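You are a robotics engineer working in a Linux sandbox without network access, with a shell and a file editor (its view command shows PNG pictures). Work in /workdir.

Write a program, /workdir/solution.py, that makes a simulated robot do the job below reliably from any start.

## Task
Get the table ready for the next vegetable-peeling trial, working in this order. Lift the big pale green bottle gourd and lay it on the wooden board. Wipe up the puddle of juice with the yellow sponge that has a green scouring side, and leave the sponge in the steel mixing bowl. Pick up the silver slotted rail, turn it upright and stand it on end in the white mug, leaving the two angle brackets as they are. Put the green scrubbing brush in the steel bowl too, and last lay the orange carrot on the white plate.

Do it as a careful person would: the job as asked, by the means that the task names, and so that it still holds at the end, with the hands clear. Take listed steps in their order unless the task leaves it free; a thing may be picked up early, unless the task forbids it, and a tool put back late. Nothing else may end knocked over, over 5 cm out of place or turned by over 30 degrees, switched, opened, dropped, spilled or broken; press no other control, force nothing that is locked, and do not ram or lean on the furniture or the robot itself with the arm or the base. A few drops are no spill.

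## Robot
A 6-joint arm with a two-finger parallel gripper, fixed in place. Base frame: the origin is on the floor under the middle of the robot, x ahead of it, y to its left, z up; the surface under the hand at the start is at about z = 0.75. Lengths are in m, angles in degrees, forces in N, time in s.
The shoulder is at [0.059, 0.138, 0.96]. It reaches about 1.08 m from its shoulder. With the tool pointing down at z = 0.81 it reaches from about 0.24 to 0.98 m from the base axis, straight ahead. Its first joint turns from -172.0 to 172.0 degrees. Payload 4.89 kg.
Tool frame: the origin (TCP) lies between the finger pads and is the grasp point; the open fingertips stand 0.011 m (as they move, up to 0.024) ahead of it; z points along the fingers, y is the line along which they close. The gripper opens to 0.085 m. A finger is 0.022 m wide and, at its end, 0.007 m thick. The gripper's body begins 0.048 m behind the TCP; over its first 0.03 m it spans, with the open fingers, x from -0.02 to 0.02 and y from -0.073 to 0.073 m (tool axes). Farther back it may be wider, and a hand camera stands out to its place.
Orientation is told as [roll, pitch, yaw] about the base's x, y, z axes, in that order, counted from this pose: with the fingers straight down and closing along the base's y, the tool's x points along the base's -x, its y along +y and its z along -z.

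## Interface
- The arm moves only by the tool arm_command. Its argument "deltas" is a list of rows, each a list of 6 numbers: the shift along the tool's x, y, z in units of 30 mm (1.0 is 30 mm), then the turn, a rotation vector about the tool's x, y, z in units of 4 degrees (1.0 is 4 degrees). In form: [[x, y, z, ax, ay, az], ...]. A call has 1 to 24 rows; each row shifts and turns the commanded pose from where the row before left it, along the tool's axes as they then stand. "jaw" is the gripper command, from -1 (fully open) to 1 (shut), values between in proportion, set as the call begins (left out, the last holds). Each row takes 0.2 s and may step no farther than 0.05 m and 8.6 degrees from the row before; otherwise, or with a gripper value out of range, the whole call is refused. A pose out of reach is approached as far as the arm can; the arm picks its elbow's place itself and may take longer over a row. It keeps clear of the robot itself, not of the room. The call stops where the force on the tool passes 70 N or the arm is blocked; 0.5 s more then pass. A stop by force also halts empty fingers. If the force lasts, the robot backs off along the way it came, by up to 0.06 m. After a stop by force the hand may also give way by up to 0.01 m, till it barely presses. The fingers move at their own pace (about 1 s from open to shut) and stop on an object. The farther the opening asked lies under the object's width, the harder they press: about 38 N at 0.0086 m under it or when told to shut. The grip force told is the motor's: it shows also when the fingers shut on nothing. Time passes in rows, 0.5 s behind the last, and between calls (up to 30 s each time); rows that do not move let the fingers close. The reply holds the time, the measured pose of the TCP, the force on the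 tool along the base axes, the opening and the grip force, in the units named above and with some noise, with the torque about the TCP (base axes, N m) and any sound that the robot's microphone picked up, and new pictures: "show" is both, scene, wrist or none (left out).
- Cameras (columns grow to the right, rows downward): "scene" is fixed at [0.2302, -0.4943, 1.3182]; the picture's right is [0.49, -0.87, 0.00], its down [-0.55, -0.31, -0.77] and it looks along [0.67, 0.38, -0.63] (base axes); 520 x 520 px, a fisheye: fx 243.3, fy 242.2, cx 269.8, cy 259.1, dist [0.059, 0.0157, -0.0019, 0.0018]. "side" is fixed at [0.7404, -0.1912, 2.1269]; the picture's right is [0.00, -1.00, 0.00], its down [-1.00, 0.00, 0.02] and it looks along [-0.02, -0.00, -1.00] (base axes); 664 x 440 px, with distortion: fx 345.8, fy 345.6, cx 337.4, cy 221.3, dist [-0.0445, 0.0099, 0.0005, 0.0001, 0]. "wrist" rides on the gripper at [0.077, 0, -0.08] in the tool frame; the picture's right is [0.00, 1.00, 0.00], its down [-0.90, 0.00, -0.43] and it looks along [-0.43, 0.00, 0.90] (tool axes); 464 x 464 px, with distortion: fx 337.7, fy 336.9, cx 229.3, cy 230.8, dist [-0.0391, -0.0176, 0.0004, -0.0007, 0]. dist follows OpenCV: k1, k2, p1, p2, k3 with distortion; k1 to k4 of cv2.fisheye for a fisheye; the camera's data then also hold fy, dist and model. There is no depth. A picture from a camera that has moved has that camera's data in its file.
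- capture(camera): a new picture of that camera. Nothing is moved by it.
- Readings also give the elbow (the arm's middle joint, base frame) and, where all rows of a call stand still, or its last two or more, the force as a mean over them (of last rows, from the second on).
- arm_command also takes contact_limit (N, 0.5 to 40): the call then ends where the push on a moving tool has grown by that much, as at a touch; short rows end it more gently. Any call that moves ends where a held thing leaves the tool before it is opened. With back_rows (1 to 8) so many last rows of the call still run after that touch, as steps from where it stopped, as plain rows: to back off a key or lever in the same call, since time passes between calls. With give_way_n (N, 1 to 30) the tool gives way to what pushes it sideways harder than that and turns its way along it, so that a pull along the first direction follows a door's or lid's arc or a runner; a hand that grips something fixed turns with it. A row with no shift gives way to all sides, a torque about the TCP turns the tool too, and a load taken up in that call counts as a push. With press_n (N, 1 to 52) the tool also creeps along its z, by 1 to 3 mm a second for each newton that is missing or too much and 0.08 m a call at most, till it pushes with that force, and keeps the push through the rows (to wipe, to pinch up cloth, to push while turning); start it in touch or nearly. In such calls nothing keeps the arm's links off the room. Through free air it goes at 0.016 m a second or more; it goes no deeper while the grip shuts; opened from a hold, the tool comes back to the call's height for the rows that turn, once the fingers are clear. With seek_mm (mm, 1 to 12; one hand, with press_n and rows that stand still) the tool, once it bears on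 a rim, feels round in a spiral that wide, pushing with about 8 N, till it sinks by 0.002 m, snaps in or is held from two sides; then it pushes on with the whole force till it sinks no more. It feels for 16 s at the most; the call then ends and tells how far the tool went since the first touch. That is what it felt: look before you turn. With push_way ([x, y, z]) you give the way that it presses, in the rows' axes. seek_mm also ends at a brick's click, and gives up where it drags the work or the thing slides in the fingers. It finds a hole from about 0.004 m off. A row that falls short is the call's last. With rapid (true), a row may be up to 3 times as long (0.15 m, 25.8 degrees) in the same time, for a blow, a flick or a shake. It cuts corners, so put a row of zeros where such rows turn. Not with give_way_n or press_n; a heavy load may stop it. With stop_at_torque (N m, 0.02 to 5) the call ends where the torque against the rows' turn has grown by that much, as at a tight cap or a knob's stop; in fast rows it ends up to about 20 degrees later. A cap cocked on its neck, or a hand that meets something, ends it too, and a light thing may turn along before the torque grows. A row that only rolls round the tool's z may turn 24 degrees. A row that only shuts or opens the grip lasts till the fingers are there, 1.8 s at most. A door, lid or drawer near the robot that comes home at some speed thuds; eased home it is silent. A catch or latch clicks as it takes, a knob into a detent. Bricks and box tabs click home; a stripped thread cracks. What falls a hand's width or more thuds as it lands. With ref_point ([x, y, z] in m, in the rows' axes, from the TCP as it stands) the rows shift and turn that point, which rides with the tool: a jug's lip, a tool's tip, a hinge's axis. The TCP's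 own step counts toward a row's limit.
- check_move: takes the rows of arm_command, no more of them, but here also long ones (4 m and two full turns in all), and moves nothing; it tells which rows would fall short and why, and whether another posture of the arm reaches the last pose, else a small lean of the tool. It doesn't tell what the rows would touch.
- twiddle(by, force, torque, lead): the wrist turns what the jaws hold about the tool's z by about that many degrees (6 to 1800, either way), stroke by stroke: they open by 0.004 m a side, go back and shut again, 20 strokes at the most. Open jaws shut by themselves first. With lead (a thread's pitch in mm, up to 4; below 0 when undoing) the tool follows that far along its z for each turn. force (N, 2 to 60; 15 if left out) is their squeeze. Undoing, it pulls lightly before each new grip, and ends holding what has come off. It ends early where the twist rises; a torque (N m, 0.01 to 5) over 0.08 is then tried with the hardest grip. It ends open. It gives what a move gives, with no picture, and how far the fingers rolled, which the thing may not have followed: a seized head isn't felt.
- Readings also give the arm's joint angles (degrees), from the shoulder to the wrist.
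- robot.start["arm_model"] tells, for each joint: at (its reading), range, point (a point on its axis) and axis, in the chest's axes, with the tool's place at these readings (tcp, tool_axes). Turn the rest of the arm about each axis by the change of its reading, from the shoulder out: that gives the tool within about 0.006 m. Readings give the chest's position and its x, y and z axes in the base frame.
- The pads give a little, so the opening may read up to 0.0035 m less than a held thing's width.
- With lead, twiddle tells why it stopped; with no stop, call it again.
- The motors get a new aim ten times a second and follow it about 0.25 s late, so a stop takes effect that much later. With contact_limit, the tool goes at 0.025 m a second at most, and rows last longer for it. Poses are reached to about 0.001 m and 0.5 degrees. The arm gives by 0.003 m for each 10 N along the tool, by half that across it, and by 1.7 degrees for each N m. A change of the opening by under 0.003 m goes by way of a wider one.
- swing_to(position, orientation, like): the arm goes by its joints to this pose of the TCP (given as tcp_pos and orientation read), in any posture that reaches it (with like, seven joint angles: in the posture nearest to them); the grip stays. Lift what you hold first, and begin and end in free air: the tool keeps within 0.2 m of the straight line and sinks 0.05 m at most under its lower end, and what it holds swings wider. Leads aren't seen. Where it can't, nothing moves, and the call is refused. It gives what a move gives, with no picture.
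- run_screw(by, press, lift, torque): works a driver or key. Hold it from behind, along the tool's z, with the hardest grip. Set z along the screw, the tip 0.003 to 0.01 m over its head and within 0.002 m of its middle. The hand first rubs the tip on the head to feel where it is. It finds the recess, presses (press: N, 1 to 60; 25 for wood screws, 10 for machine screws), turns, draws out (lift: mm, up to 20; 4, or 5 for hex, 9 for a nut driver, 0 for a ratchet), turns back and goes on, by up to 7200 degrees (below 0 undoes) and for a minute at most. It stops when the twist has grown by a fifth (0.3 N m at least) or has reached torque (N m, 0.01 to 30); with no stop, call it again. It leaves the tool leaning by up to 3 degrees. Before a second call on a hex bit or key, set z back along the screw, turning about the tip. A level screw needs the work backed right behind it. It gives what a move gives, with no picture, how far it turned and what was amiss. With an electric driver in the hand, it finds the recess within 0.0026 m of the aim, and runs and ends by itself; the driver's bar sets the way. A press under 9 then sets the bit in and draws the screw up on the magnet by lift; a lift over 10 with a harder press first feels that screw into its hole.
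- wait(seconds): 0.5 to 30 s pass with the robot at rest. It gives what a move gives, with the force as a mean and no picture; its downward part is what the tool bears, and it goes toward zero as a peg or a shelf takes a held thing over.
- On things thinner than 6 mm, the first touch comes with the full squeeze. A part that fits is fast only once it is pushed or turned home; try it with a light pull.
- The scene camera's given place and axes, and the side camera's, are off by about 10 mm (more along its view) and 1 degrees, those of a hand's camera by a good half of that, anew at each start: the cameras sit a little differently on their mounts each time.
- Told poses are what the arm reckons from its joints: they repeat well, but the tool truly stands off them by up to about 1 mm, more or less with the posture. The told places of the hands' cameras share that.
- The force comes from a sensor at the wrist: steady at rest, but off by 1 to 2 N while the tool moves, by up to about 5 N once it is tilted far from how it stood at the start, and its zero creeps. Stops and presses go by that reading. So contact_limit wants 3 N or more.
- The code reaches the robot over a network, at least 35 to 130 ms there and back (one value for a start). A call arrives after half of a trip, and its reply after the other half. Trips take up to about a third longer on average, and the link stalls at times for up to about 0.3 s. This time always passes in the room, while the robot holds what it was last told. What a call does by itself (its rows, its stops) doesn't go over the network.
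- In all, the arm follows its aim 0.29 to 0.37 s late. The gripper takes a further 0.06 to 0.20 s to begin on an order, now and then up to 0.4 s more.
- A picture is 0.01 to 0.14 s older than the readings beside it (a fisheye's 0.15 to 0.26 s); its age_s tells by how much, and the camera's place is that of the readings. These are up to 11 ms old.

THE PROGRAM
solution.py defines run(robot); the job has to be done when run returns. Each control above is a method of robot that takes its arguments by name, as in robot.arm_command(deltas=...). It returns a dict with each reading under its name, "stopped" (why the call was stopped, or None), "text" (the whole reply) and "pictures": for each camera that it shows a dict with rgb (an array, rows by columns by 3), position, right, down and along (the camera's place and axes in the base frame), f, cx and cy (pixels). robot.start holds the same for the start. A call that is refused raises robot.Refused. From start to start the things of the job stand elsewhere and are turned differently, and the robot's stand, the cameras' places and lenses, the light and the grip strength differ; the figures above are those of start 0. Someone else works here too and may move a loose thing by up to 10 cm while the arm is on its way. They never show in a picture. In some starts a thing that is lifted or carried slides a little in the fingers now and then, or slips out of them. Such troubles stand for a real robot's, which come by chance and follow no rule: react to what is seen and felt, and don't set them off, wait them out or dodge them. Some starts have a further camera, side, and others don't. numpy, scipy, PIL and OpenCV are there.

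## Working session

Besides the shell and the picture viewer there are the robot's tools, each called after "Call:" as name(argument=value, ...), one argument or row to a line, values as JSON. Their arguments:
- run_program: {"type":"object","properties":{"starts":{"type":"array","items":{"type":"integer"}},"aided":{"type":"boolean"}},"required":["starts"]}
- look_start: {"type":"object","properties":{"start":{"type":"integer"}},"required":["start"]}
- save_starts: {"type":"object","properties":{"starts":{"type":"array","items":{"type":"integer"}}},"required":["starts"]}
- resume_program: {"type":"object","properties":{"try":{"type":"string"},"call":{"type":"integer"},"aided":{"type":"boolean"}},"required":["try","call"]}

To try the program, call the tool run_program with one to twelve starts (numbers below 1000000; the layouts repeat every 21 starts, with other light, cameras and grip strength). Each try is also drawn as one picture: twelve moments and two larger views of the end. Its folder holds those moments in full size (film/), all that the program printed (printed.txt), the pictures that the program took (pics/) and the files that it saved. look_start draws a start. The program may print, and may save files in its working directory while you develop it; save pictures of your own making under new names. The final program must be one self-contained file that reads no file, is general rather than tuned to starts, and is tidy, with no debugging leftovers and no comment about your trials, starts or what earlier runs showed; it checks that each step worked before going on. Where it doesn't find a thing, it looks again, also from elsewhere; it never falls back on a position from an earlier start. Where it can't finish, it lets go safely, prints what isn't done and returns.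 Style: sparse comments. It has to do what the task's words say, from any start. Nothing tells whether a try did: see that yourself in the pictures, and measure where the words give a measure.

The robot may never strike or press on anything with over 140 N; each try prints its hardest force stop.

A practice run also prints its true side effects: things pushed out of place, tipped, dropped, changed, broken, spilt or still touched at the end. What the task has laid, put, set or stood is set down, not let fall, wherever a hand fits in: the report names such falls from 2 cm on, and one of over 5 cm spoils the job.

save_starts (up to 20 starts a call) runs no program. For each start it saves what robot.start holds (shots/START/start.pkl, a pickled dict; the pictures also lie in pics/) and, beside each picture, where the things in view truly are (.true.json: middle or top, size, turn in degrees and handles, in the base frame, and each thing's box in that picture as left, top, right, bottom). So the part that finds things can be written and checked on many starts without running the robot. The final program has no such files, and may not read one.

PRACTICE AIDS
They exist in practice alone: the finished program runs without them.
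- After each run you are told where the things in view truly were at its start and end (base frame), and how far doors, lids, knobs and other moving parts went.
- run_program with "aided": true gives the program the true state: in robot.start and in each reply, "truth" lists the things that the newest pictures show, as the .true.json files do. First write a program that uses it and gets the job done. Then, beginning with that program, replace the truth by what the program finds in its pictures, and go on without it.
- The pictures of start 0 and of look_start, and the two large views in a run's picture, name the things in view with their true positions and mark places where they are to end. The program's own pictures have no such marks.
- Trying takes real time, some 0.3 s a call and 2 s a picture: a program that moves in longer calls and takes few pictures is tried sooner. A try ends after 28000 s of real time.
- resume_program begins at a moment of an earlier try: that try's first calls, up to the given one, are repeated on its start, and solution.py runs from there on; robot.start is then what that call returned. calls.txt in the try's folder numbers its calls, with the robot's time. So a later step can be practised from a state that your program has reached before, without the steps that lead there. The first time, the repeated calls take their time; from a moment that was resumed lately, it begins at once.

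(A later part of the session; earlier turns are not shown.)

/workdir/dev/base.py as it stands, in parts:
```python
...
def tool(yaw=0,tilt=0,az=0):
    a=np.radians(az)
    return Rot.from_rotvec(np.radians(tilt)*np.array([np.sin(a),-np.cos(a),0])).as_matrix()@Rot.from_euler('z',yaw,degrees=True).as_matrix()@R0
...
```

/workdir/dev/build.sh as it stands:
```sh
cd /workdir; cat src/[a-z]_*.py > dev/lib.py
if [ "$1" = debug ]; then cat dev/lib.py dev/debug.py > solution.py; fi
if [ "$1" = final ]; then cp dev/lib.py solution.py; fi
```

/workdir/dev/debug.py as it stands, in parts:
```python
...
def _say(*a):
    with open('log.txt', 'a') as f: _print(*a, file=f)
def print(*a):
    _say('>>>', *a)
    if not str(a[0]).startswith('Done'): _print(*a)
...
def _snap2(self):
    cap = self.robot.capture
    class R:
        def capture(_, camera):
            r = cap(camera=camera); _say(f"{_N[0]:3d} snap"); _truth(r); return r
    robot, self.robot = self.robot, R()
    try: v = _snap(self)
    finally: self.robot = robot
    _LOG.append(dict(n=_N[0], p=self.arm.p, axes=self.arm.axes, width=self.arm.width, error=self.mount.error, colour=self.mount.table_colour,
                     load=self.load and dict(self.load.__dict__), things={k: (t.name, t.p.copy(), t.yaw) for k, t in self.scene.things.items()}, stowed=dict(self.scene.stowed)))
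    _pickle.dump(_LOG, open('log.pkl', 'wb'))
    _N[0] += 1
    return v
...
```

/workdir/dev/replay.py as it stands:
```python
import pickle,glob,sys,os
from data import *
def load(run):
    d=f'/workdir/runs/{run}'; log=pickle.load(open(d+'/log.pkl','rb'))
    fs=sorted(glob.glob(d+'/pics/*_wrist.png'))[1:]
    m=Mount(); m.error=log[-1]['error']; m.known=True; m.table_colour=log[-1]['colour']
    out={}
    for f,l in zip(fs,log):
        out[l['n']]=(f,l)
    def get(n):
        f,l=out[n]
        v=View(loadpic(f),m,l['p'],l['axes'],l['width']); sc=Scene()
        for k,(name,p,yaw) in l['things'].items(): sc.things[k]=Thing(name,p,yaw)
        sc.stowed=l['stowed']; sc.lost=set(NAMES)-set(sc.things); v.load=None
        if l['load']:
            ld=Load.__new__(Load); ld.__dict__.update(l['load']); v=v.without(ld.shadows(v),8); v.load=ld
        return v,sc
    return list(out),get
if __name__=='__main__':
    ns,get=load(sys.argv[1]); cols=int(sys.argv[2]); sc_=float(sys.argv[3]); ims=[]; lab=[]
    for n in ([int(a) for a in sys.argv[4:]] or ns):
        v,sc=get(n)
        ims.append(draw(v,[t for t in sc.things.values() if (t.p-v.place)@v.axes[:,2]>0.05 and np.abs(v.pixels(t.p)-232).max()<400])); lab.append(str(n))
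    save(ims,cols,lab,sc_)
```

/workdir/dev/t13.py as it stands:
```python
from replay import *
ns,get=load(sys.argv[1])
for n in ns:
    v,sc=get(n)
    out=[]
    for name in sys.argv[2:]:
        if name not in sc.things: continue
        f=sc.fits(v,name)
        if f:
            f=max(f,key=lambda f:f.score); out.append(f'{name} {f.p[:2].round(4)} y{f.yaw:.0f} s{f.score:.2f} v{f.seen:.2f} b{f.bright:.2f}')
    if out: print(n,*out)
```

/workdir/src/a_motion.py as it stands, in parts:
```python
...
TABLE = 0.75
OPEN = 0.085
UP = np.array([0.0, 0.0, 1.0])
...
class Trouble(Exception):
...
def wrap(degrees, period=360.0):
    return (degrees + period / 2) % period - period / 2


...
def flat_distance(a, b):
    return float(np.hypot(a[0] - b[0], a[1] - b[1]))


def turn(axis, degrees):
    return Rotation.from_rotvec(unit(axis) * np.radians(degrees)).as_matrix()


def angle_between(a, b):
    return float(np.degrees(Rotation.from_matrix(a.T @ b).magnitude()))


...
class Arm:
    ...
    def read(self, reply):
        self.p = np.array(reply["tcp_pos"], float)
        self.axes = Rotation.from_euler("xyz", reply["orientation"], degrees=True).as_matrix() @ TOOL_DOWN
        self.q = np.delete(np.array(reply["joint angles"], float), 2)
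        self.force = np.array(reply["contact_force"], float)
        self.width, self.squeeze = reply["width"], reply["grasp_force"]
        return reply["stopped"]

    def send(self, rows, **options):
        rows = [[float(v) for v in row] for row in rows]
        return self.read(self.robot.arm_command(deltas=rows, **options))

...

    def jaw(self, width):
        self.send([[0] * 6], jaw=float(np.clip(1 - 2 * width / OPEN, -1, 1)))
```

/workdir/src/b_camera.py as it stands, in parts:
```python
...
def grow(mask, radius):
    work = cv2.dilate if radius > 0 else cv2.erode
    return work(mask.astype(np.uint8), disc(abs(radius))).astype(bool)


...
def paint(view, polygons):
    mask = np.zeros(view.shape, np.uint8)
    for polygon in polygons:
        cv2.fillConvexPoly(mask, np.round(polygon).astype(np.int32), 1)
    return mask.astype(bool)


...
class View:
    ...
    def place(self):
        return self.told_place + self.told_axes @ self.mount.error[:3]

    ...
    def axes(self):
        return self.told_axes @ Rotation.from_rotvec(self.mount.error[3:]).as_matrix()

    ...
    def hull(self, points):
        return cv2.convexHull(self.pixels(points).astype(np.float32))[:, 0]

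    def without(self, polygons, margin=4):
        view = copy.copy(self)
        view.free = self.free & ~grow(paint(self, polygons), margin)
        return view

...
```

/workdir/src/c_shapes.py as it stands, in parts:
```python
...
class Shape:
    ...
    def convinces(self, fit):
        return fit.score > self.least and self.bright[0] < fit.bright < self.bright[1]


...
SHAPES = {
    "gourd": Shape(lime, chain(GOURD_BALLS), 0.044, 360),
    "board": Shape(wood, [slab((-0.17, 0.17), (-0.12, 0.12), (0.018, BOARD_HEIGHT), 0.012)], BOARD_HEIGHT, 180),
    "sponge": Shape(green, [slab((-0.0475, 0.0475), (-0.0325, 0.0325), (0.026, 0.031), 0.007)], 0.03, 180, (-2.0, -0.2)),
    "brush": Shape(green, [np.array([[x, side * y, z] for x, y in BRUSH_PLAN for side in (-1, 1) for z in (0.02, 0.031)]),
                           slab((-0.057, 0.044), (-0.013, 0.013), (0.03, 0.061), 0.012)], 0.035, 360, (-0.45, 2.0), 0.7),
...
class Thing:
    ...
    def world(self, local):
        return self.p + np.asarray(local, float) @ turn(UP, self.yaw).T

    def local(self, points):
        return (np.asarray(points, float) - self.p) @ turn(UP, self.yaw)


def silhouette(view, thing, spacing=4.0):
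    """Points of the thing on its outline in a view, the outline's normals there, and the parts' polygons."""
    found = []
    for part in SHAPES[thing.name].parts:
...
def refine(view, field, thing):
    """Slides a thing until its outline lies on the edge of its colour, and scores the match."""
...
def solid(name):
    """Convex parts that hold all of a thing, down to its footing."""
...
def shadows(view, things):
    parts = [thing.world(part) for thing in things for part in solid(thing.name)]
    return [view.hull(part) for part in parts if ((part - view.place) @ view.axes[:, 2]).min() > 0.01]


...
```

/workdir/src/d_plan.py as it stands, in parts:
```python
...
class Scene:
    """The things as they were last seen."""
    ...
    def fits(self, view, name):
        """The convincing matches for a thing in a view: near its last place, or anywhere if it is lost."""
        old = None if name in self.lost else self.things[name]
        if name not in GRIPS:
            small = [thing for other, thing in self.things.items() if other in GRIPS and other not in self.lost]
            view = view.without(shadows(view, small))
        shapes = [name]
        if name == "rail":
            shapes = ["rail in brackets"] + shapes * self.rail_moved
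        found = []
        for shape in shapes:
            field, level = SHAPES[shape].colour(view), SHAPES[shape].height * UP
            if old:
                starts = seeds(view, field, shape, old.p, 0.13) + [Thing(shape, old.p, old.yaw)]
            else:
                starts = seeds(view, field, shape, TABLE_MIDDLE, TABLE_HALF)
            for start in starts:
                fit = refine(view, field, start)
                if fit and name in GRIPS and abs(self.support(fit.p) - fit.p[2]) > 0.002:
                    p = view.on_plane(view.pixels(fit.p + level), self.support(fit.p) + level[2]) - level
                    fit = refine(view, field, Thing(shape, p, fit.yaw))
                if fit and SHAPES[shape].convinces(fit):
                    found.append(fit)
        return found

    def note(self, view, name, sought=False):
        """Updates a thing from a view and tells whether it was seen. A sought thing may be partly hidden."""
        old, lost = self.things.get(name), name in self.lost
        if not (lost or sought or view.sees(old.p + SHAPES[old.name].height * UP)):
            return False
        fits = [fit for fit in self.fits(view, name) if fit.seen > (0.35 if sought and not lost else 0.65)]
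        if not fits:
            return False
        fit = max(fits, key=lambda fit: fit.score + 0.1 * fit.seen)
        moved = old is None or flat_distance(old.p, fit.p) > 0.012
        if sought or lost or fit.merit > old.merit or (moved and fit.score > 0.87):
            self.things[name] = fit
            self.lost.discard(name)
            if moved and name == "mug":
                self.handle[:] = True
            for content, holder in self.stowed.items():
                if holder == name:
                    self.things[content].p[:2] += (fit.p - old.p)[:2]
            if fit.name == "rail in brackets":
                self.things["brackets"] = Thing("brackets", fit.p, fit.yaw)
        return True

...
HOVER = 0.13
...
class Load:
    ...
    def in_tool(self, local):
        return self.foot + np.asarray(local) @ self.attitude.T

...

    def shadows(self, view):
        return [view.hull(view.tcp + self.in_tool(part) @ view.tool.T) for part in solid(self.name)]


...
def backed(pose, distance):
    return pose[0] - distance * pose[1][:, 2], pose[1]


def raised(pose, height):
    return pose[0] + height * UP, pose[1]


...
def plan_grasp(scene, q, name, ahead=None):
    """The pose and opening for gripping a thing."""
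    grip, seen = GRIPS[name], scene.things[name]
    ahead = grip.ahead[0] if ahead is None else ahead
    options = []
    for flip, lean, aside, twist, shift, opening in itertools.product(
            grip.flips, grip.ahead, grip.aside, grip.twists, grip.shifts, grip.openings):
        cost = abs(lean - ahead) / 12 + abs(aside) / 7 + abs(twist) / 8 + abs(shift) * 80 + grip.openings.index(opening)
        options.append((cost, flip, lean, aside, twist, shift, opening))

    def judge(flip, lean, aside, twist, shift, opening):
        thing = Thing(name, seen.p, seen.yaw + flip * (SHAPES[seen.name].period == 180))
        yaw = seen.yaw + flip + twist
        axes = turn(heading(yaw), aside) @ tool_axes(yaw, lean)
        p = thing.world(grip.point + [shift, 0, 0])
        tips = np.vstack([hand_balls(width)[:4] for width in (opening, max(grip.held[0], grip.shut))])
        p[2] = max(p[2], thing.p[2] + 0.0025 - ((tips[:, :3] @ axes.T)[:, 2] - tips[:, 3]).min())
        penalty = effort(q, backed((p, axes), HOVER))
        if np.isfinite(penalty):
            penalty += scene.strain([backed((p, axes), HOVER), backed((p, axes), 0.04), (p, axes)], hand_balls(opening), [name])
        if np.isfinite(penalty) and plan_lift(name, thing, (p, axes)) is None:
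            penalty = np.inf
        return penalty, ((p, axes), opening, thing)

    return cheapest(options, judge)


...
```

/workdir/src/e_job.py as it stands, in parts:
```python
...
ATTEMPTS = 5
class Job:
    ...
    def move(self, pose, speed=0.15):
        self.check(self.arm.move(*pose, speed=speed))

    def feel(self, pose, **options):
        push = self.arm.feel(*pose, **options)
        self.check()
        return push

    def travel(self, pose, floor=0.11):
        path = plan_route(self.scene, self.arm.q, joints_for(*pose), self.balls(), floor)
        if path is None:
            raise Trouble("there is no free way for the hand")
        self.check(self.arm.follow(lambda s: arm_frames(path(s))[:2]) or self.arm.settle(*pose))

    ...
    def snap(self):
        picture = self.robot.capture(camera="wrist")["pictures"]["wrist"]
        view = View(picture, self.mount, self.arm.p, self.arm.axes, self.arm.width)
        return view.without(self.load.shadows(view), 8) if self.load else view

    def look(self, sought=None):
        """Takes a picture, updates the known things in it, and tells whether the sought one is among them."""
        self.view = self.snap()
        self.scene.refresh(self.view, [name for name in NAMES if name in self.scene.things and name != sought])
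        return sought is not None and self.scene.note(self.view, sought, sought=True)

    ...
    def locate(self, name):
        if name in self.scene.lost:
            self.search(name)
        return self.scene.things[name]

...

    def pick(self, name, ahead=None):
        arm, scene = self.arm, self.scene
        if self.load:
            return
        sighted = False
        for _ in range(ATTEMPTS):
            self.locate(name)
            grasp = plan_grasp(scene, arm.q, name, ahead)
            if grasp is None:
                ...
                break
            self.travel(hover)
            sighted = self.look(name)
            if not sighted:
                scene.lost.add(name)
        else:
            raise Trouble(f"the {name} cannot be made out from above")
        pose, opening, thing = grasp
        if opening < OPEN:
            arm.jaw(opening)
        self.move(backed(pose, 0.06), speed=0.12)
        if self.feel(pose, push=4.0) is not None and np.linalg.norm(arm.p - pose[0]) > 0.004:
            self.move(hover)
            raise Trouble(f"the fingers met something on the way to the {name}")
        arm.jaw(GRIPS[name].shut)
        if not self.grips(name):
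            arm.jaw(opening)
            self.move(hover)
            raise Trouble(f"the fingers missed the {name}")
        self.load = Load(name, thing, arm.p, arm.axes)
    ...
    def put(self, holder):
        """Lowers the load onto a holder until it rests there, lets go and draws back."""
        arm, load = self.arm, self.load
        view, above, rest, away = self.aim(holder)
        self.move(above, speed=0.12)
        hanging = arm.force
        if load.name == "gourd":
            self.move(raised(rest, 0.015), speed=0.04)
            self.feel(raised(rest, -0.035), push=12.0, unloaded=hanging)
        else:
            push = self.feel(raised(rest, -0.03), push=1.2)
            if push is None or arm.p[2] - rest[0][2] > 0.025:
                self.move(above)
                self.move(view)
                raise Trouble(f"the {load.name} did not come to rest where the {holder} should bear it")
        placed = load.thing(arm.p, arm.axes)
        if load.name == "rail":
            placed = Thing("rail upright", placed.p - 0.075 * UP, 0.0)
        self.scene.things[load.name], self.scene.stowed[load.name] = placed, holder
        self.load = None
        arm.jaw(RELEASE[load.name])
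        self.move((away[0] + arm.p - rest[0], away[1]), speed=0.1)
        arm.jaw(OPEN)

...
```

View /workdir/dev/m.png

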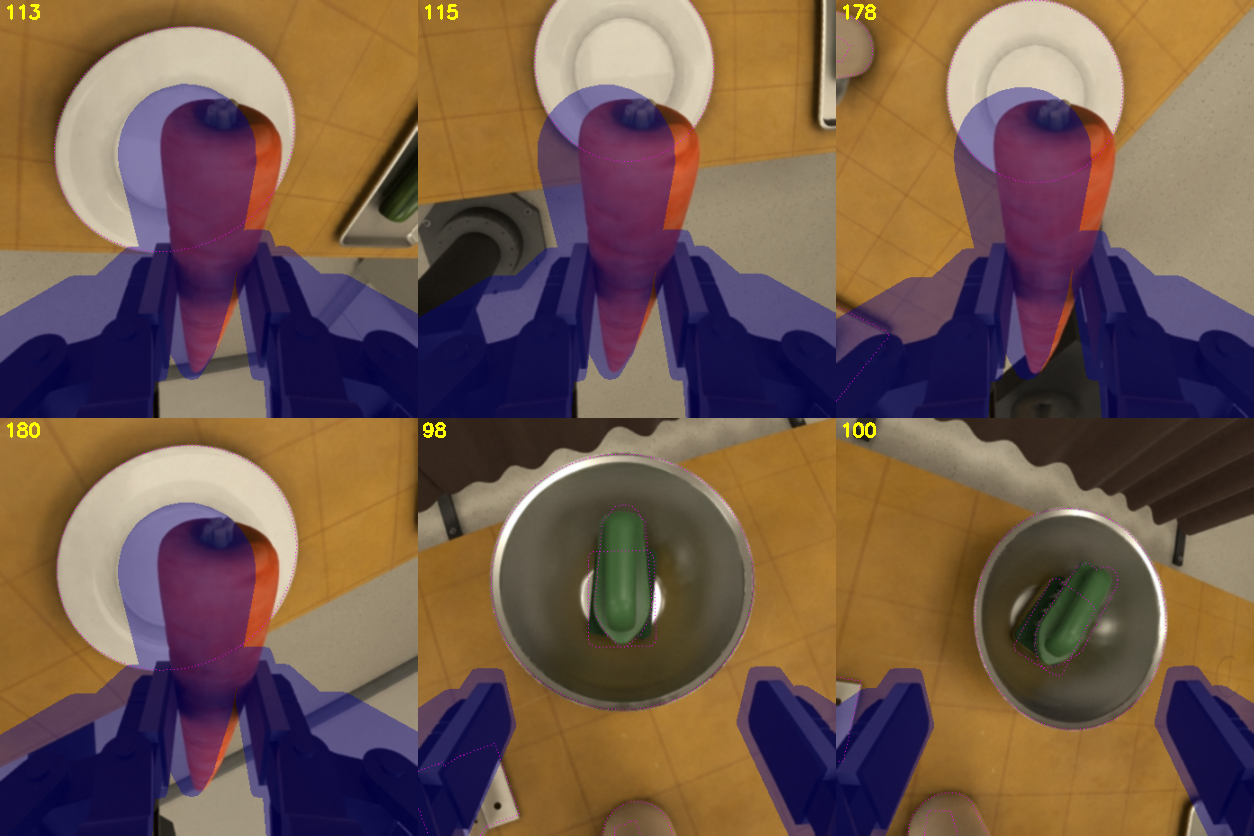

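```bash
cd /workdir; python3 - <<'EOF'
import re
p='src/d_plan.py'; s=open(p).read()
s=s.replace('''                if fit and SHAPES[shape].convinces(fit):
                    found.append(fit)
        return found
''','''                if fit and (SHAPES[shape].convinces(fit) or (old and fit.bears_out(old))):
                    found.append(fit)
        return found

    def unmoved(self, view, name):
        old = self.things[name]
        fit = refine(view, SHAPES[old.name].colour(view), old)
        return fit is not None and fit.bears_out(old)
''')
s=s.replace('''        return penalty, ((p, axes), opening, thing)
''','''        pivot = thing.world(grip.point)
        squared = Thing(name, pivot + turn(UP, twist) @ (thing.p - pivot), thing.yaw + twist)
        return penalty, ((p, axes), opening, squared)
''')
s=s.replace('''    """The pose and opening for gripping a thing."""''','''    """The pose and opening for gripping a thing, and how the thing will lie once the pads have squared it."""''')
s=s.replace('''    def shadows(self, view):
        return [view.hull(view.tcp + self.in_tool(part) @ view.tool.T) for part in solid(self.name)]
''','''    def hidden(self, view):
        """The part of a picture that the load takes up."""
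        mask = paint(view, [view.hull(view.tcp + self.in_tool(part) @ view.tool.T) for part in solid(self.name)])
        if self.name != "rail":
            mask |= grow(grow(SHAPES[self.name].colour(view) > 0, -2), 2) & grow(mask, 50)
        return mask
''')
s=s.replace("view = view.without(shadows(view, small))","view = view.without(shadows(view, small), 4)")
open(p,'w').write(s)

p='src/c_shapes.py'; s=open(p).read()
s=s.replace('''        return (np.asarray(points, float) - self.p) @ turn(UP, self.yaw)
''','''        return (np.asarray(points, float) - self.p) @ turn(UP, self.yaw)

    def bears_out(self, old):
        """A match that falls on the old place needs less evidence than one elsewhere."""
        return self.score > 0.5 and flat_distance(self.p, old.p) < 0.007 and abs(wrap(self.yaw - old.yaw)) < 8
''')
s=s.replace('''    return [view.hull(part) for part in parts if ((part - view.place) @ view.axes[:, 2]).min() > 0.01]''',
'''    return paint(view, [view.hull(part) for part in parts if ((part - view.place) @ view.axes[:, 2]).min() > 0.01])''')
open(p,'w').write(s)

p='src/b_camera.py'; s=open(p).read()
s=s.replace('''    def without(self, polygons, margin=4):
        view = copy.copy(self)
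        view.free = self.free & ~grow(paint(self, polygons), margin)''','''    def without(self, mask, margin):
        view = copy.copy(self)
        view.free = self.free & ~grow(mask, margin)''')
open(p,'w').write(s)

p='src/e_job.py'; s=open(p).read()
s=s.replace("view.without(self.load.shadows(view), 8)","view.without(self.load.hidden(view), 8)")
old=s[s.index("    def pick(self"):s.index("        if self.feel(pose, push=4.0)")]
new='''    def hover(self, name, ahead):
        """Goes over a thing and plans the grip on a fresh sight of it."""
        arm = self.arm
        sighted = False
        for _ in range(ATTEMPTS):
            self.locate(name)
            grasp = plan_grasp(self.scene, arm.q, name, ahead)
            if grasp is None:
                raise Trouble(f"there is no room to grip the {name}")
            hover = backed(grasp[0], HOVER)
            if sighted and np.linalg.norm(hover[0] - arm.p) < 0.015 and angle_between(hover[1], arm.axes) < 15:
                return grasp
            self.travel(hover)
            sighted = self.look(name)
            if not sighted:
                self.scene.lost.add(name)
        raise Trouble(f"the {name} cannot be made out from above")

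    def close_in(self, name, ahead):
        """Brings the fingers just short of a thing that is seen to be still in its place."""
        doubted = None
        for _ in range(ATTEMPTS):
            pose, opening, thing = self.hover(name, ahead)
            self.arm.jaw(opening)
            self.move(backed(pose, 0.06), speed=0.12)
            if self.scene.unmoved(self.snap(), name) or (doubted and flat_distance(doubted.p, thing.p) < 0.005):
                return pose, opening, thing
            doubted = thing
            self.move(backed(pose, HOVER))
            self.arm.jaw(OPEN)
            self.look(name)
        raise Trouble(f"the {name} does not stay in its place")

    def pick(self, name, ahead=None):
        arm, scene = self.arm, self.scene
        if self.load:
            return
        pose, opening, thing = self.close_in(name, ahead)
        hover = backed(pose, HOVER)
'''
s=s.replace(old,new)
s=s.replace('''            push = self.feel(raised(rest, -0.03), push=1.2)''','''            push = self.feel(raised(rest, -0.04), push=1.2)''')
s=s.replace('''            placed = Thing("rail upright", placed.p - 0.075 * UP, 0.0)
''','''            placed = Thing("rail upright", placed.p - 0.075 * UP, 0.0)
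        elif holder == "bowl":
            placed.p[2] = min(placed.p[2], TABLE + 0.007 + 0.03 * (load.name == "brush"))
''')
open(p,'w').write(s)

p='src/a_motion.py'; s=open(p).read()
s=s.replace('''    def jaw(self, width):
        self.send([[0] * 6], jaw=float(np.clip(1 - 2 * width / OPEN, -1, 1)))''','''    def jaw(self, width):
        if width != self.opening:
            self.send([[0] * 6], jaw=float(np.clip(1 - 2 * width / OPEN, -1, 1)))
            self.opening = width''')
s=s.replace('''        self.robot = robot
        self.read(robot.start)''','''        self.robot = robot
        self.opening = None
        self.read(robot.start)''')
open(p,'w').write(s)

p='dev/replay.py'; s=open(p).read()
s=s.replace("v.without(ld.shadows(v),8)","v.without(ld.hidden(v),8)")
open(p,'w').write(s)

p='dev/debug.py'; s=open(p).read()
s+='''_unm = Scene.unmoved
def _unm2(self, view, name):
    old = self.things[name]
    t = refine(view, SHAPES[old.name].colour(view), old)
    ok = _unm(self, view, name)
    _say(f"      unmoved {name} {ok} " + (f"score {t.score:.2f} seen {t.seen:.2f} shift {flat_distance(old.p, t.p) * 1000:.1f} dyaw {t.yaw - old.yaw:.1f}" if t else 'nofit'))
    return ok
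Scene.unmoved = _unm2
'''
open(p,'w').write(s)
EOF
grep -n "without(\|shadows(" src/*.py; sh dev/build.sh debug; cd dev; python3 t13.py 010_start11 plate bowl | tail -32 | cut -c1-120; sed -n 1,40p ../runs/010_start14/calls.txt | cut -c1-100 | head -5; python3 -c "
import pickle;d=pickle.load(open('/workdir/shots/1/start.pkl','rb'));print(d.keys())"
```

```text
src/b_camera.py:102:    def without(self, mask, margin):
src/c_shapes.py:220:def shadows(view, things):
src/c_shapes.py:229:    clear = sample(view.without(shadows(view, things), 2).free, pixels) > 0.99
src/d_plan.py:122:            view = view.without(shadows(view, small), 4)
src/e_job.py:72:        return view.without(self.load.hidden(view), 8) if self.load else view
82 bowl [ 0.962  -0.4705] y0 s0.78 v0.26 b-0.34
92 bowl [ 0.9666 -0.465 ] y0 s0.81 v0.72 b-0.23
98 bowl [ 0.9659 -0.4649] y0 s0.73 v1.00 b-0.35
100 bowl [ 0.966  -0.4647] y0 s0.77 v1.00 b-0.35
113 plate [ 0.4805 -0.4929] y0 s0.99 v0.73 b0.48
115 plate [ 0.4808 -0.4916] y0 s1.00 v0.43 b0.54
117 plate [ 0.481  -0.4918] y0 s0.97 v0.49 b0.52
121 plate [ 0.4801 -0.4915] y0 s1.00 v0.29 b0.40
123 plate [ 0.4808 -0.4919] y0 s1.00 v0.33 b0.48
125 plate [ 0.4795 -0.4923] y0 s1.00 v0.41 b0.43
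127 plate [ 0.4795 -0.4942] y0 s0.77 v0.25 b0.53 bowl [ 0.9652 -0.4629] y0 s0.80 v0.48 b-0.35
129 plate [ 0.4788 -0.4928] y0 s1.00 v0.28 b0.46
131 plate [ 0.4813 -0.4921] y0 s0.94 v0.21 b0.52
133 plate [ 0.4788 -0.4947] y0 s1.00 v0.17 b0.47
142 plate [ 0.4805 -0.4916] y0 s0.98 v0.44 b0.49
144 plate [ 0.4804 -0.4911] y0 s1.00 v0.63 b0.49
146 plate [ 0.4795 -0.4922] y0 s0.99 v0.74 b0.51
148 plate [ 0.4803 -0.4917] y0 s1.00 v0.42 b0.49
150 plate [ 0.4802 -0.4913] y0 s0.95 v0.63 b0.49
154 plate [ 0.4793 -0.4924] y0 s1.00 v0.30 b0.48
156 plate [ 0.4801 -0.4917] y0 s1.00 v0.48 b0.50
160 plate [ 0.4813 -0.492 ] y0 s1.00 v0.18 b0.54 bowl [ 0.9654 -0.4628] y0 s0.71 v0.36 b-0.43
176 plate [ 0.4805 -0.4915] y0 s1.00 v0.43 b0.50
178 plate [ 0.4803 -0.4915] y0 s0.96 v0.62 b0.49
180 plate [ 0.4796 -0.4922] y0 s0.99 v0.75 b0.51
182 plate [ 0.4806 -0.4914] y0 s1.00 v0.43 b0.49
184 plate [ 0.4803 -0.4916] y0 s0.98 v0.58 b0.49
186 plate [ 0.4796 -0.4923] y0 s0.99 v0.75 b0.50
188 plate [ 0.4804 -0.4916] y0 s0.97 v0.44 b0.50
190 plate [ 0.4802 -0.4916] y0 s0.99 v0.63 b0.49
192 plate [ 0.4796 -0.4923] y0 s0.99 v0.75 b0.50
200 plate [ 0.4803 -0.4915] y0 s0.94 v1.00 b0.41
1 2.4 s arm_command
2 2.5 s capture
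3 5.5 s arm_command
4 5.6 s capture
5 8.8 s arm_command
dict_keys(['stopped', 'text', 'time_s', 'tcp_pos', 'orientation', 'contact_force', 'moment', 'width', 'grasp_force', 'joint angles', 'elbow', 'chest position', 'chest axes', 'pictures', 'arm_model'])
```

```bash
cd /workdir; python3 - <<'EOF'
p='src/a_motion.py'; s=open(p).read()
s=s.replace('''        if width != self.opening:
            self.send([[0] * 6], jaw=float(np.clip(1 - 2 * width / OPEN, -1, 1)))
            self.opening = width''','''        self.send([[0] * 6], jaw=float(np.clip(1 - 2 * width / OPEN, -1, 1)))''')
s=s.replace('''        self.opening = None
''','')
open(p,'w').write(s)
p='src/e_job.py'; s=open(p).read()
s=s.replace('''            self.arm.jaw(opening)
            self.move(backed(pose, 0.06), speed=0.12)''','''            if opening < OPEN:
                self.arm.jaw(opening)
            self.move(backed(pose, 0.06), speed=0.12)''')
open(p,'w').write(s)
p='src/d_plan.py'; s=open(p).read()
s=s.replace('''        fits = [fit for fit in self.fits(view, name) if fit.seen > (0.35 if sought and not lost else 0.65)]''',
'''        fits = [fit for fit in self.fits(view, name)
                if fit.seen > (0.35 if sought and (fit.score > 0.92 or not lost) else 0.65)]''')
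open(p,'w').write(s)
EOF
sh dev/build.sh debug; python3 -c "import ast;ast.parse(open('solution.py').read())"
```

```text
(no output)
```

Call:
run_program(
  starts=[4,5,7,8,9,10,12,13,15,16,17,18],
  aided=true,
)

```text
start 4: the program ran to its end; ended at 237 s after 127 calls; force stops 0; side effects: none; picture: runs/011_start4/film.png
truly, at the start (base frame, m): bottle gourd middle [0.818, 0.051, 0.794], turned -29.0 degrees; board top [0.435, 0.195, 0.772], turned 139.0 degrees; sponge middle [0.589, -0.142, 0.766]; steel mixing bowl middle [0.897, -0.449, 0.8], turned -150.0 degrees; slotted rail middle [0.719, -0.228, 0.76], turned -90.0 degrees; mug middle [0.517, -0.56, 0.797], turned 51.0 degrees; vegetable brush middle [0.454, -0.114, 0.782], turned -28.0 degrees; carrot middle [0.74, 0.42, 0.766], turned -169.0 degrees; dinner plate middle [0.374, -0.339, 0.762], turned -105.0 degrees; angle bracket middle [0.72, -0.197, 0.77], turned -90.0 degrees; angle bracket middle [0.721, -0.259, 0.77], turned 90.0 degrees
truly, at the end (base frame, m): bottle gourd middle [0.441, 0.189, 0.816], turned -41.0 degrees; board top [0.435, 0.195, 0.772], turned 139.0 degrees; sponge middle [0.9, -0.451, 0.772]; steel mixing bowl middle [0.897, -0.449, 0.8], turned -150.0 degrees; slotted rail middle [0.507, -0.572, 0.832], turned 118.0 degrees; mug middle [0.517, -0.56, 0.797], turned 51.0 degrees; vegetable brush middle [0.898, -0.449, 0.82], turned -160.0 degrees; carrot middle [0.38, -0.334, 0.783], turned 41.0 degrees; dinner plate middle [0.374, -0.339, 0.762], turned -105.0 degrees

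start 5: the program ran to its end; ended at 373 s after 214 calls; force stops 0; side effects: brush on the floor; picture: runs/011_start5/film.png
truly, at the start (base frame, m): bottle gourd middle [0.818, 0.152, 0.794], turned -29.0 degrees; board top [0.45, 0.3, 0.772], turned -90.0 degrees; sponge middle [0.595, -0.037, 0.766]; steel mixing bowl middle [0.86, -0.31, 0.8], turned -90.0 degrees; slotted rail middle [0.719, -0.128, 0.76], turned -90.0 degrees; mug middle [0.721, -0.495, 0.797], turned -97.0 degrees; vegetable brush middle [0.282, -0.115, 0.782], turned -57.0 degrees; carrot middle [0.729, 0.681, 0.766], turned -110.0 degrees; dinner plate middle [0.385, -0.38, 0.762], turned 81.0 degrees; wooden board middle [0.45, 0.3, 0.761], turned -90.0 degrees
truly, at the end (base frame, m): bottle gourd middle [0.451, 0.3, 0.816], turned -90.0 degrees; board top [0.45, 0.3, 0.772], turned -90.0 degrees; sponge middle [0.862, -0.309, 0.774]; steel mixing bowl middle [0.86, -0.31, 0.8], turned -90.0 degrees; slotted rail middle [0.728, -0.476, 0.832], turned -45.0 degrees; mug middle [0.721, -0.495, 0.797], turned -97.0 degrees; vegetable brush middle [0.644, -0.044, 0.024], turned -6.0 degrees; carrot middle [0.729, 0.681, 0.766], turned -110.0 degrees; dinner plate middle [0.385, -0.38, 0.762], turned 81.0 degrees; wooden board middle [0.45, 0.3, 0.761], turned -90.0 degrees
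truly, parts that move: gauge power key slides from 0 (shut) to 2 (open) mm: -0 at the start, -0 to -0 on the way, -0 at the end
Trouble: the brush slipped out of the fingers.
Trouble: the brush is not to be seen.
Trouble: the brush is not to be seen.
Trouble: the brush is not to be seen.
Trouble: the brush is not to be seen.
Not done: brush in the bowl, carrot on the plate.

start 7: the program ran to its end; ended at 241 s after 126 calls; force stops 0; side effects: none; picture: runs/011_start7/film.png
truly, at the start (base frame, m): bottle gourd middle [0.918, 0.201, 0.794], turned -29.0 degrees; board top [0.55, 0.35, 0.772], turned -90.0 degrees; sponge middle [0.627, 0.031, 0.766]; steel mixing bowl middle [0.854, -0.313, 0.8], turned -171.0 degrees; slotted rail middle [0.819, -0.078, 0.76], turned -90.0 degrees; mug middle [0.61, -0.454, 0.797], turned -130.0 degrees; vegetable brush middle [0.387, 0.075, 0.782], turned -94.0 degrees; carrot middle [0.962, 0.377, 0.766], turned 167.0 degrees; dinner plate middle [0.489, -0.173, 0.762], turned -69.0 degrees
truly, at the end (base frame, m): bottle gourd middle [0.55, 0.346, 0.816], turned -90.0 degrees; board top [0.55, 0.35, 0.772], turned -90.0 degrees; sponge middle [0.855, -0.314, 0.772]; steel mixing bowl middle [0.854, -0.313, 0.8], turned -171.0 degrees; slotted rail middle [0.626, -0.439, 0.832], turned 132.0 degrees; mug middle [0.61, -0.454, 0.797], turned -130.0 degrees; vegetable brush middle [0.848, -0.309, 0.819], turned -40.0 degrees; carrot middle [0.498, -0.169, 0.782], turned 42.0 degrees; dinner plate middle [0.489, -0.173, 0.762], turned -69.0 degrees

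start 8: the program ran to its end; ended at 371 s after 181 calls; force stops 0; side effects: none; picture: runs/011_start8/film.png
truly, at the start (base frame, m): bottle gourd middle [0.818, 0.002, 0.794], turned -29.0 degrees; board top [0.448, 0.164, 0.772], turned -118.0 degrees; sponge middle [0.589, -0.279, 0.766]; steel mixing bowl middle [0.877, -0.549, 0.8], turned -55.0 degrees; slotted rail middle [0.719, -0.278, 0.76], turned -90.0 degrees; mug middle [0.624, -0.446, 0.797], turned -71.0 degrees; vegetable brush middle [0.467, -0.11, 0.782], turned 150.0 degrees; carrot middle [0.814, 0.39, 0.766], turned -107.0 degrees; dinner plate middle [0.375, -0.523, 0.762], turned 51.0 degrees
truly, at the end (base frame, m): bottle gourd middle [0.452, 0.163, 0.816], turned 62.0 degrees; board top [0.448, 0.164, 0.772], turned -118.0 degrees; sponge middle [0.867, -0.543, 0.776]; steel mixing bowl middle [0.874, -0.548, 0.8], turned -55.0 degrees; slotted rail middle [0.72, -0.278, 0.76], turned -90.0 degrees; mug middle [0.624, -0.446, 0.797], turned -71.0 degrees; vegetable brush middle [0.467, -0.11, 0.782], turned 150.0 degrees; carrot middle [0.814, 0.39, 0.766], turned -107.0 degrees; dinner plate middle [0.375, -0.523, 0.762], turned 51.0 degrees; angle bracket middle [0.721, -0.309, 0.77], turned 90.0 degrees; angle bracket middle [0.72, -0.247, 0.77], turned -90.0 degrees
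Trouble: the mug cannot be made out.
Trouble: the mug cannot be made out.
Trouble: the mug cannot be made out.
Trouble: the mug cannot be made out.
Trouble: the mug cannot be made out.
Not done: rail upright in the mug, brush in the bowl, carrot on the plate.

start 9: the program ran to its end; ended at 375 s after 217 calls; force stops 0; side effects: brush was dropped, not set down; vegetable brush was let fall 25 cm into its place; picture: runs/011_start9/film.png
truly, at the start (base frame, m): bottle gourd middle [0.868, 0.151, 0.794], turned -29.0 degrees; board top [0.482, 0.308, 0.772], turned 163.0 degrees; sponge middle [0.709, -0.017, 0.766]; steel mixing bowl middle [0.94, -0.415, 0.8], turned 107.0 degrees; slotted rail middle [0.769, -0.128, 0.76], turned -90.0 degrees; mug middle [0.694, -0.454, 0.797], turned 152.0 degrees; vegetable brush middle [0.531, 0.038, 0.782], turned -125.0 degrees; carrot middle [0.806, 0.397, 0.766], turned 92.0 degrees; dinner plate middle [0.428, -0.209, 0.762], turned -153.0 degrees; wooden board middle [0.482, 0.308, 0.761], turned 163.0 degrees; angle bracket middle [0.77, -0.097, 0.77], turned -90.0 degrees; angle bracket middle [0.771, -0.159, 0.77], turned 90.0 degrees
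truly, at the end (base frame, m): bottle gourd middle [0.484, 0.304, 0.816], turned -17.0 degrees; board top [0.482, 0.308, 0.772], turned 163.0 degrees; sponge middle [0.941, -0.415, 0.774]; steel mixing bowl middle [0.94, -0.415, 0.8], turned 107.0 degrees; slotted rail middle [0.712, -0.461, 0.832], turned 135.0 degrees; mug middle [0.694, -0.454, 0.797], turned 152.0 degrees; vegetable brush middle [0.653, 0.437, 0.774], turned -48.0 degrees; carrot middle [0.95, 0.318, 0.757], turned 35.0 degrees; dinner plate middle [0.428, -0.209, 0.762], turned -153.0 degrees
Trouble: the bowl is not to be seen.
Trouble: the bowl is not to be seen.
Trouble: the bowl is not to be seen.
Trouble: the bowl is not to be seen.
Trouble: the brush slipped out of the fingers.
Not done: brush in the bowl, carrot on the plate.

start 10: the program ran to its end; ended at 453 s after 262 calls; force stops 0; side effects: none; picture: runs/011_start10/film.png
truly, at the start (base frame, m): bottle gourd middle [0.818, 0.051, 0.794], turned -29.0 degrees; board top [0.45, 0.2, 0.772], turned -90.0 degrees; sponge middle [0.578, -0.124, 0.766]; steel mixing bowl middle [0.886, -0.488, 0.8], turned 133.0 degrees; slotted rail middle [0.719, -0.228, 0.76], turned -90.0 degrees; mug middle [0.634, -0.501, 0.797], turned 139.0 degrees; vegetable brush middle [0.341, -0.245, 0.782], turned -2.0 degrees; carrot middle [0.928, 0.458, 0.766], turned -15.0 degrees; dinner plate middle [0.41, -0.483, 0.762], turned 108.0 degrees; angle bracket middle [0.72, -0.197, 0.77], turned -90.0 degrees; angle bracket middle [0.721, -0.259, 0.77], turned 90.0 degrees
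truly, at the end (base frame, m): bottle gourd middle [0.45, 0.191, 0.816], turned -91.0 degrees; board top [0.45, 0.2, 0.772], turned -90.0 degrees; sponge middle [0.889, -0.491, 0.775]; steel mixing bowl middle [0.886, -0.488, 0.8], turned 133.0 degrees; slotted rail middle [0.65, -0.513, 0.832], turned -51.0 degrees; mug middle [0.634, -0.501, 0.797], turned 139.0 degrees; vegetable brush middle [0.341, -0.247, 0.782], turned -3.0 degrees; carrot middle [0.928, 0.458, 0.766], turned -15.0 degrees; dinner plate middle [0.41, -0.483, 0.762], turned 108.0 degrees; angle bracket middle [0.721, -0.259, 0.77], turned 90.0 degrees; angle bracket middle [0.72, -0.197, 0.77], turned -90.0 degrees
Trouble: the bowl is not to be seen.
Trouble: the bowl is not to be seen.
Trouble: the bowl is not to be seen.
Trouble: the bowl is not to be seen.
Trouble: the bowl is not to be seen.
Not done: brush in the bowl, carrot on the plate.

start 12: the program ran to its end; ended at 229 s after 130 calls; force stops 0; side effects: none; picture: runs/011_start12/film.png
truly, at the start (base frame, m): bottle gourd middle [0.818, 0.102, 0.794], turned -29.0 degrees; board top [0.45, 0.25, 0.772], turned -90.0 degrees; sponge middle [0.681, -0.07, 0.766]; steel mixing bowl middle [0.844, -0.451, 0.8], turned 1.0 degrees; slotted rail middle [0.719, -0.178, 0.76], turned -90.0 degrees; mug middle [0.65, -0.368, 0.797], turned -90.0 degrees; vegetable brush middle [0.455, -0.078, 0.782], turned -153.0 degrees; carrot middle [0.745, 0.525, 0.766], turned 92.0 degrees; dinner plate middle [0.47, -0.344, 0.762], turned -7.0 degrees; wooden board middle [0.45, 0.25, 0.761], turned -90.0 degrees
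truly, at the end (base frame, m): bottle gourd middle [0.448, 0.25, 0.816], turned -90.0 degrees; board top [0.45, 0.25, 0.772], turned -90.0 degrees; sponge middle [0.846, -0.452, 0.772]; steel mixing bowl middle [0.844, -0.451, 0.8], turned 1.0 degrees; slotted rail middle [0.65, -0.348, 0.832], turned -40.0 degrees; mug middle [0.65, -0.368, 0.797], turned -90.0 degrees; vegetable brush middle [0.848, -0.456, 0.819], turned -80.0 degrees; carrot middle [0.475, -0.342, 0.785], turned 40.0 degrees; dinner plate middle [0.47, -0.344, 0.762], turned -7.0 degrees

start 13: the program ran to its end; ended at 467 s after 262 calls; force stops 0; side effects: none; picture: runs/011_start13/film.png
truly, at the start (base frame, m): bottle gourd middle [0.918, 0.152, 0.794], turned -29.0 degrees; board top [0.55, 0.3, 0.772], turned -90.0 degrees; sponge middle [0.64, -0.015, 0.766]; steel mixing bowl middle [0.996, -0.396, 0.8], turned 122.0 degrees; slotted rail middle [0.819, -0.128, 0.76], turned -90.0 degrees; mug middle [0.73, -0.421, 0.797], turned 110.0 degrees; vegetable brush middle [0.391, 0.058, 0.782], turned 0.0 degrees; carrot middle [0.898, 0.492, 0.766], turned -36.0 degrees; dinner plate middle [0.477, -0.263, 0.762], turned 110.0 degrees
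truly, at the end (base frame, m): bottle gourd middle [0.549, 0.3, 0.816], turned -90.0 degrees; board top [0.55, 0.3, 0.772], turned -90.0 degrees; sponge middle [0.992, -0.394, 0.774]; steel mixing bowl middle [0.995, -0.396, 0.8], turned 122.0 degrees; slotted rail middle [0.741, -0.433, 0.832], turned 137.0 degrees; mug middle [0.73, -0.421, 0.797], turned 110.0 degrees; vegetable brush middle [0.733, 0.453, 0.774], turned 39.0 degrees; carrot middle [0.898, 0.492, 0.766], turned -36.0 degrees; dinner plate middle [0.477, -0.263, 0.762], turned 110.0 degrees
Trouble: the sponge slipped out of the fingers.
Trouble: the sponge slipped out of the fingers.
Trouble: the bowl is not to be seen.
Trouble: the bowl is not to be seen.
Trouble: the bowl is not to be seen.
Trouble: the bowl is not to be seen.
Trouble: the brush slipped out of the fingers.
Not done: brush in the bowl, carrot on the plate.

start 15: the program ran to its end; ended at 231 s after 123 calls; force stops 0; side effects: none; picture: runs/011_start15/film.png
truly, at the start (base frame, m): bottle gourd middle [0.768, 0.051, 0.794], turned -29.0 degrees; board top [0.4, 0.2, 0.772], turned -90.0 degrees; sponge middle [0.54, -0.182, 0.766]; steel mixing bowl middle [0.793, -0.584, 0.8], turned -89.0 degrees; slotted rail middle [0.669, -0.228, 0.76], turned -90.0 degrees; mug middle [0.624, -0.442, 0.797], turned -84.0 degrees; vegetable brush middle [0.422, -0.066, 0.782], turned 122.0 degrees; carrot middle [0.71, 0.262, 0.766], turned -132.0 degrees; dinner plate middle [0.395, -0.55, 0.762], turned 158.0 degrees
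truly, at the end (base frame, m): bottle gourd middle [0.399, 0.196, 0.816], turned -90.0 degrees; board top [0.4, 0.2, 0.772], turned -90.0 degrees; sponge middle [0.795, -0.586, 0.773]; steel mixing bowl middle [0.793, -0.584, 0.8], turned -89.0 degrees; slotted rail middle [0.621, -0.423, 0.832], turned -47.0 degrees; mug middle [0.624, -0.442, 0.797], turned -84.0 degrees; vegetable brush middle [0.786, -0.58, 0.819], turned -20.0 degrees; carrot middle [0.395, -0.548, 0.785], turned 120.0 degrees; dinner plate middle [0.395, -0.55, 0.762], turned 158.0 degrees

start 16: the program ran to its end; ended at 251 s after 135 calls; force stops 0; side effects: none; picture: runs/011_start16/film.png
truly, at the start (base frame, m): bottle gourd middle [0.818, 0.101, 0.794], turned -29.0 degrees; board top [0.45, 0.25, 0.772], turned -90.0 degrees; sponge middle [0.549, -0.12, 0.766]; steel mixing bowl middle [0.904, -0.416, 0.8], turned 176.0 degrees; slotted rail middle [0.719, -0.178, 0.76], turned -90.0 degrees; mug middle [0.662, -0.544, 0.797], turned -136.0 degrees; vegetable brush middle [0.315, 0.007, 0.782], turned 153.0 degrees; carrot middle [0.938, 0.46, 0.766], turned 1.0 degrees; dinner plate middle [0.361, -0.261, 0.762], turned -106.0 degrees; angle bracket middle [0.72, -0.147, 0.77], turned -90.0 degrees; angle bracket middle [0.721, -0.209, 0.77], turned 90.0 degrees
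truly, at the end (base frame, m): bottle gourd middle [0.449, 0.247, 0.816], turned -90.0 degrees; board top [0.45, 0.25, 0.772], turned -90.0 degrees; sponge middle [0.906, -0.419, 0.772]; steel mixing bowl middle [0.904, -0.416, 0.8], turned 176.0 degrees; slotted rail middle [0.677, -0.533, 0.832], turned -51.0 degrees; mug middle [0.662, -0.544, 0.797], turned -136.0 degrees; vegetable brush middle [0.897, -0.417, 0.819], turned 20.0 degrees; carrot middle [0.361, -0.231, 0.77], turned -147.0 degrees; dinner plate middle [0.361, -0.261, 0.762], turned -106.0 degrees

start 17: the program ran to its end; ended at 253 s after 128 calls; force stops 0; side effects: none; picture: runs/011_start17/film.png
truly, at the start (base frame, m): bottle gourd middle [0.918, 0.102, 0.794], turned -29.0 degrees; board top [0.55, 0.25, 0.772], turned -90.0 degrees; sponge middle [0.697, -0.021, 0.766]; steel mixing bowl middle [0.988, -0.429, 0.8], turned 94.0 degrees; slotted rail middle [0.819, -0.178, 0.76], turned -90.0 degrees; mug middle [0.748, -0.358, 0.797], turned 40.0 degrees; vegetable brush middle [0.376, -0.012, 0.782], turned 73.0 degrees; carrot middle [0.73, 0.572, 0.766], turned 155.0 degrees; dinner plate middle [0.472, -0.431, 0.762], turned -66.0 degrees; wooden board middle [0.55, 0.25, 0.761], turned -90.0 degrees
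truly, at the end (base frame, m): bottle gourd middle [0.55, 0.248, 0.816], turned -89.0 degrees; board top [0.55, 0.25, 0.772], turned -90.0 degrees; sponge middle [0.983, -0.429, 0.772]; steel mixing bowl middle [0.987, -0.428, 0.8], turned 94.0 degrees; slotted rail middle [0.739, -0.363, 0.832], turned 142.0 degrees; mug middle [0.748, -0.358, 0.797], turned 40.0 degrees; vegetable brush middle [0.999, -0.433, 0.819], turned 120.0 degrees; carrot middle [0.484, -0.423, 0.78], turned 41.0 degrees; dinner plate middle [0.472, -0.431, 0.762], turned -66.0 degrees

start 18: the program ran to its end; ended at 272 s after 141 calls; force stops 0; side effects: none; picture: runs/011_start18/film.png
truly, at the start (base frame, m): bottle gourd middle [0.918, 0.052, 0.794], turned -29.0 degrees; board top [0.561, 0.193, 0.772], turned -85.0 degrees; sponge middle [0.653, -0.114, 0.766]; steel mixing bowl middle [0.942, -0.476, 0.8], turned -78.0 degrees; slotted rail middle [0.819, -0.228, 0.76], turned -90.0 degrees; mug middle [0.732, -0.564, 0.797], turned 162.0 degrees; vegetable brush middle [0.484, -0.085, 0.782], turned 152.0 degrees; carrot middle [0.936, 0.354, 0.766], turned -82.0 degrees; dinner plate middle [0.465, -0.41, 0.762], turned -20.0 degrees; wooden board middle [0.561, 0.193, 0.761], turned -85.0 degrees
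truly, at the end (base frame, m): bottle gourd middle [0.558, 0.192, 0.816], turned -85.0 degrees; board top [0.561, 0.193, 0.772], turned -85.0 degrees; sponge middle [0.943, -0.475, 0.772]; steel mixing bowl middle [0.941, -0.474, 0.8], turned -77.0 degrees; slotted rail middle [0.766, -0.563, 0.832], turned 120.0 degrees; mug middle [0.732, -0.564, 0.797], turned 162.0 degrees; vegetable brush middle [0.932, -0.471, 0.819], turned -20.0 degrees; carrot middle [0.465, -0.415, 0.784], turned -79.0 degrees; dinner plate middle [0.465, -0.41, 0.762], turned -20.0 degrees
```

```bash
cd /workdir; cat > dev/lg.sh <<'EOF'
# usage: lg.sh RUN from to   (call numbers)
awk -v a=$2 -v b=$3 '/^ *[0-9]+ /{n=$1} n>=a && n<=b' /workdir/runs/$1/log.txt | sed -e 's/stopped in row/row/; s/the force on the tool changed by as much as was/TOUCH/; s/ M\[[^]]*\]//; s/lay_//; s/deliver\///' | cut -c1-${4:-150}
EOF
grep -n "slipped" -B14 runs/011_start5/log.txt | cut -c1-200; grep -n "slipped" -B6 runs/011_start13/log.txt | cut -c1-200;  grep -n "slipped" -B6 runs/011_start9/log.txt | cut -c1-200
```

```text
160->>> Done: rail upright in the mug.
161- 90 t164.8 stow_brush/deliver/pick/close_in p[0.3080 -0.1510 0.9282] o[0 24 -56] F[-0.1 0.0 0.0] M[0.01 0.00 -0.03] w0.0852 g0.1  
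162- 91 snap
163-      sought brush [0.2834 -0.1146 0.7500] yaw 303.1 score 0.97 seen 1.00 br -0.28 shift 2.1
164- 92 t166.5 stow_brush/deliver/pick/close_in p[0.3088 -0.1504 0.9282] o[0 24 -56] F[-0.2 -0.5 0.1] M[0.04 -0.02 -0.05] w0.0604 g0.1  
165- 93 t168.2 stow_brush/deliver/pick/close_in p[0.2922 -0.1294 0.8659] o[0 24 -56] F[0.5 0.0 0.3] M[-0.03 0.05 -0.01] w0.0604 g0.1  
166- 94 snap
167-      unmoved brush True score 0.99 seen 1.00 shift 0.3 dyaw -0.2
168- 95 t171.4 stow_brush/deliver/pick/feel p[0.2803 -0.1095 0.8110] o[-0 24 -57] F[0.0 0.0 1.0] M[-0.06 -0.03 -0.03] w0.0604 g0.0  
169- 96 t173.3 stow_brush/deliver/pick/jaw p[0.2805 -0.1095 0.8128] o[0 24 -57] F[-0.2 -2.0 7.5] M[0.12 -0.06 -0.07] w0.0256 g23.7  
170- 97 t175.4 stow_brush/deliver/pick/move p[0.2794 -0.1084 0.8589] o[-0 24 -57] F[0.4 -0.2 -1.6] M[0.04 0.06 -0.03] w0.0256 g24.0  
171-      TRUTH vegetable brush [0.282 -0.113 0.828] yaw -57.0 tilt 1
172- 98 t177.2 stow_brush/deliver/pick/move p[0.2798 -0.1084 0.9210] o[0 24 -57] F[0.3 -0.7 -0.3] M[0.09 0.06 -0.04] w0.0 g19.6  
173-      TRUTH vegetable brush [0.181 -0.061 0.156] yaw 35.0 tilt 83
174:>>> Trouble: the brush slipped out of the fingers.
85- 49 t89.4 wipe/rub/travel p[0.7358 0.0928 0.8275] o[0 -0 -90] F[-0.1 -0.5 -1.0] M[0.07 -0.01 0.00] w0.0452 g6.1  
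86-      TRUTH sponge [0.736 0.093 0.812] yaw None tilt None
87- 50 t90.9 wipe/rub/move/move p[0.7356 0.0916 0.7955] o[0 -0 -90] F[-0.5 0.1 -0.8] M[0.00 -0.08 0.00] w0.0452 g6.7  
88-      TRUTH sponge [0.735 0.092 0.780] yaw None tilt None
89- 51 t92.8 wipe/rub/feel/feel p[0.7357 0.0918 0.7793] o[0 -0 -90] F[0.0 -0.8 2.8] M[0.10 0.05 0.01] w0.0411 g10.7 stopped in row 4: the force on the tool changed by as much as was asked; the command
90-      TRUTH sponge [0.736 0.092 0.766] yaw None tilt None
91:>>> Trouble: the sponge slipped out of the fingers.
--
111- 64 t118.3 wipe/rub/travel p[0.7348 0.0926 0.8275] o[0 -0 -90] F[-0.7 -0.3 0.3] M[0.04 -0.09 -0.01] w0.0452 g6.3  
112-      TRUTH sponge [0.735 0.093 0.812] yaw None tilt None
113- 65 t119.8 wipe/rub/move/move p[0.7348 0.0925 0.7955] o[0 -0 -90] F[0.0 0.6 -0.5] M[-0.09 0.03 0.01] w0.0452 g6.5  
114-      TRUTH sponge [0.735 0.093 0.780] yaw None tilt None
115- 66 t121.6 wipe/rub/feel/feel p[0.7357 0.0924 0.7800] o[1 -0 -90] F[-0.5 0.4 2.7] M[-0.05 -0.01 0.02] w0.0425 g10.3 stopped in row 1: the force on the tool changed by as much as was asked; the com
116-      TRUTH sponge [0.736 0.092 0.766] yaw None tilt None
117:>>> Trouble: the sponge slipped out of the fingers.
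--
486-257 snap
487-      MISSED bowl
488-258 t458.8 stow_brush/locate/search/look_at p[0.7228 -0.2230 1.1308] o[1 -1 -103] F[-1.4 -1.0 -1.4] M[0.15 -0.22 0.00] w0.0258 g45.2  
489-      TRUTH vegetable brush [0.722 -0.231 1.069] yaw -102.0 tilt 32
490-259 t462.3 stow_brush/locate/search/look_at p[0.8695 0.2386 1.1106] o[12 -0 -70] F[0.4 -0.7 0.1] M[0.09 0.06 0.02] w0.0 g13.0  
491-      TRUTH vegetable brush [0.761 0.457 0.786] yaw 77.0 tilt 135
492:>>> Trouble: the brush slipped out of the fingers.
404-213 snap
405-      MISSED bowl
406->>> Trouble: the bowl is not to be seen.
407-214 t370.4 stow_brush/locate/search/look_at p[0.7931 0.4220 1.1117] o[12 1 -61] F[-2.4 2.2 0.0] M[-0.20 -0.25 -0.03] w0.0 g32.3 stopped in row 5: the held thing left the tool; the commanded pose i
408-      TRUTH vegetable brush [0.656 0.423 0.791] yaw -74.0 tilt 97
409-      TRUTH carrot [0.905 0.367 0.757] yaw 53.0 tilt 172
410:>>> Trouble: the brush slipped out of the fingers.
```

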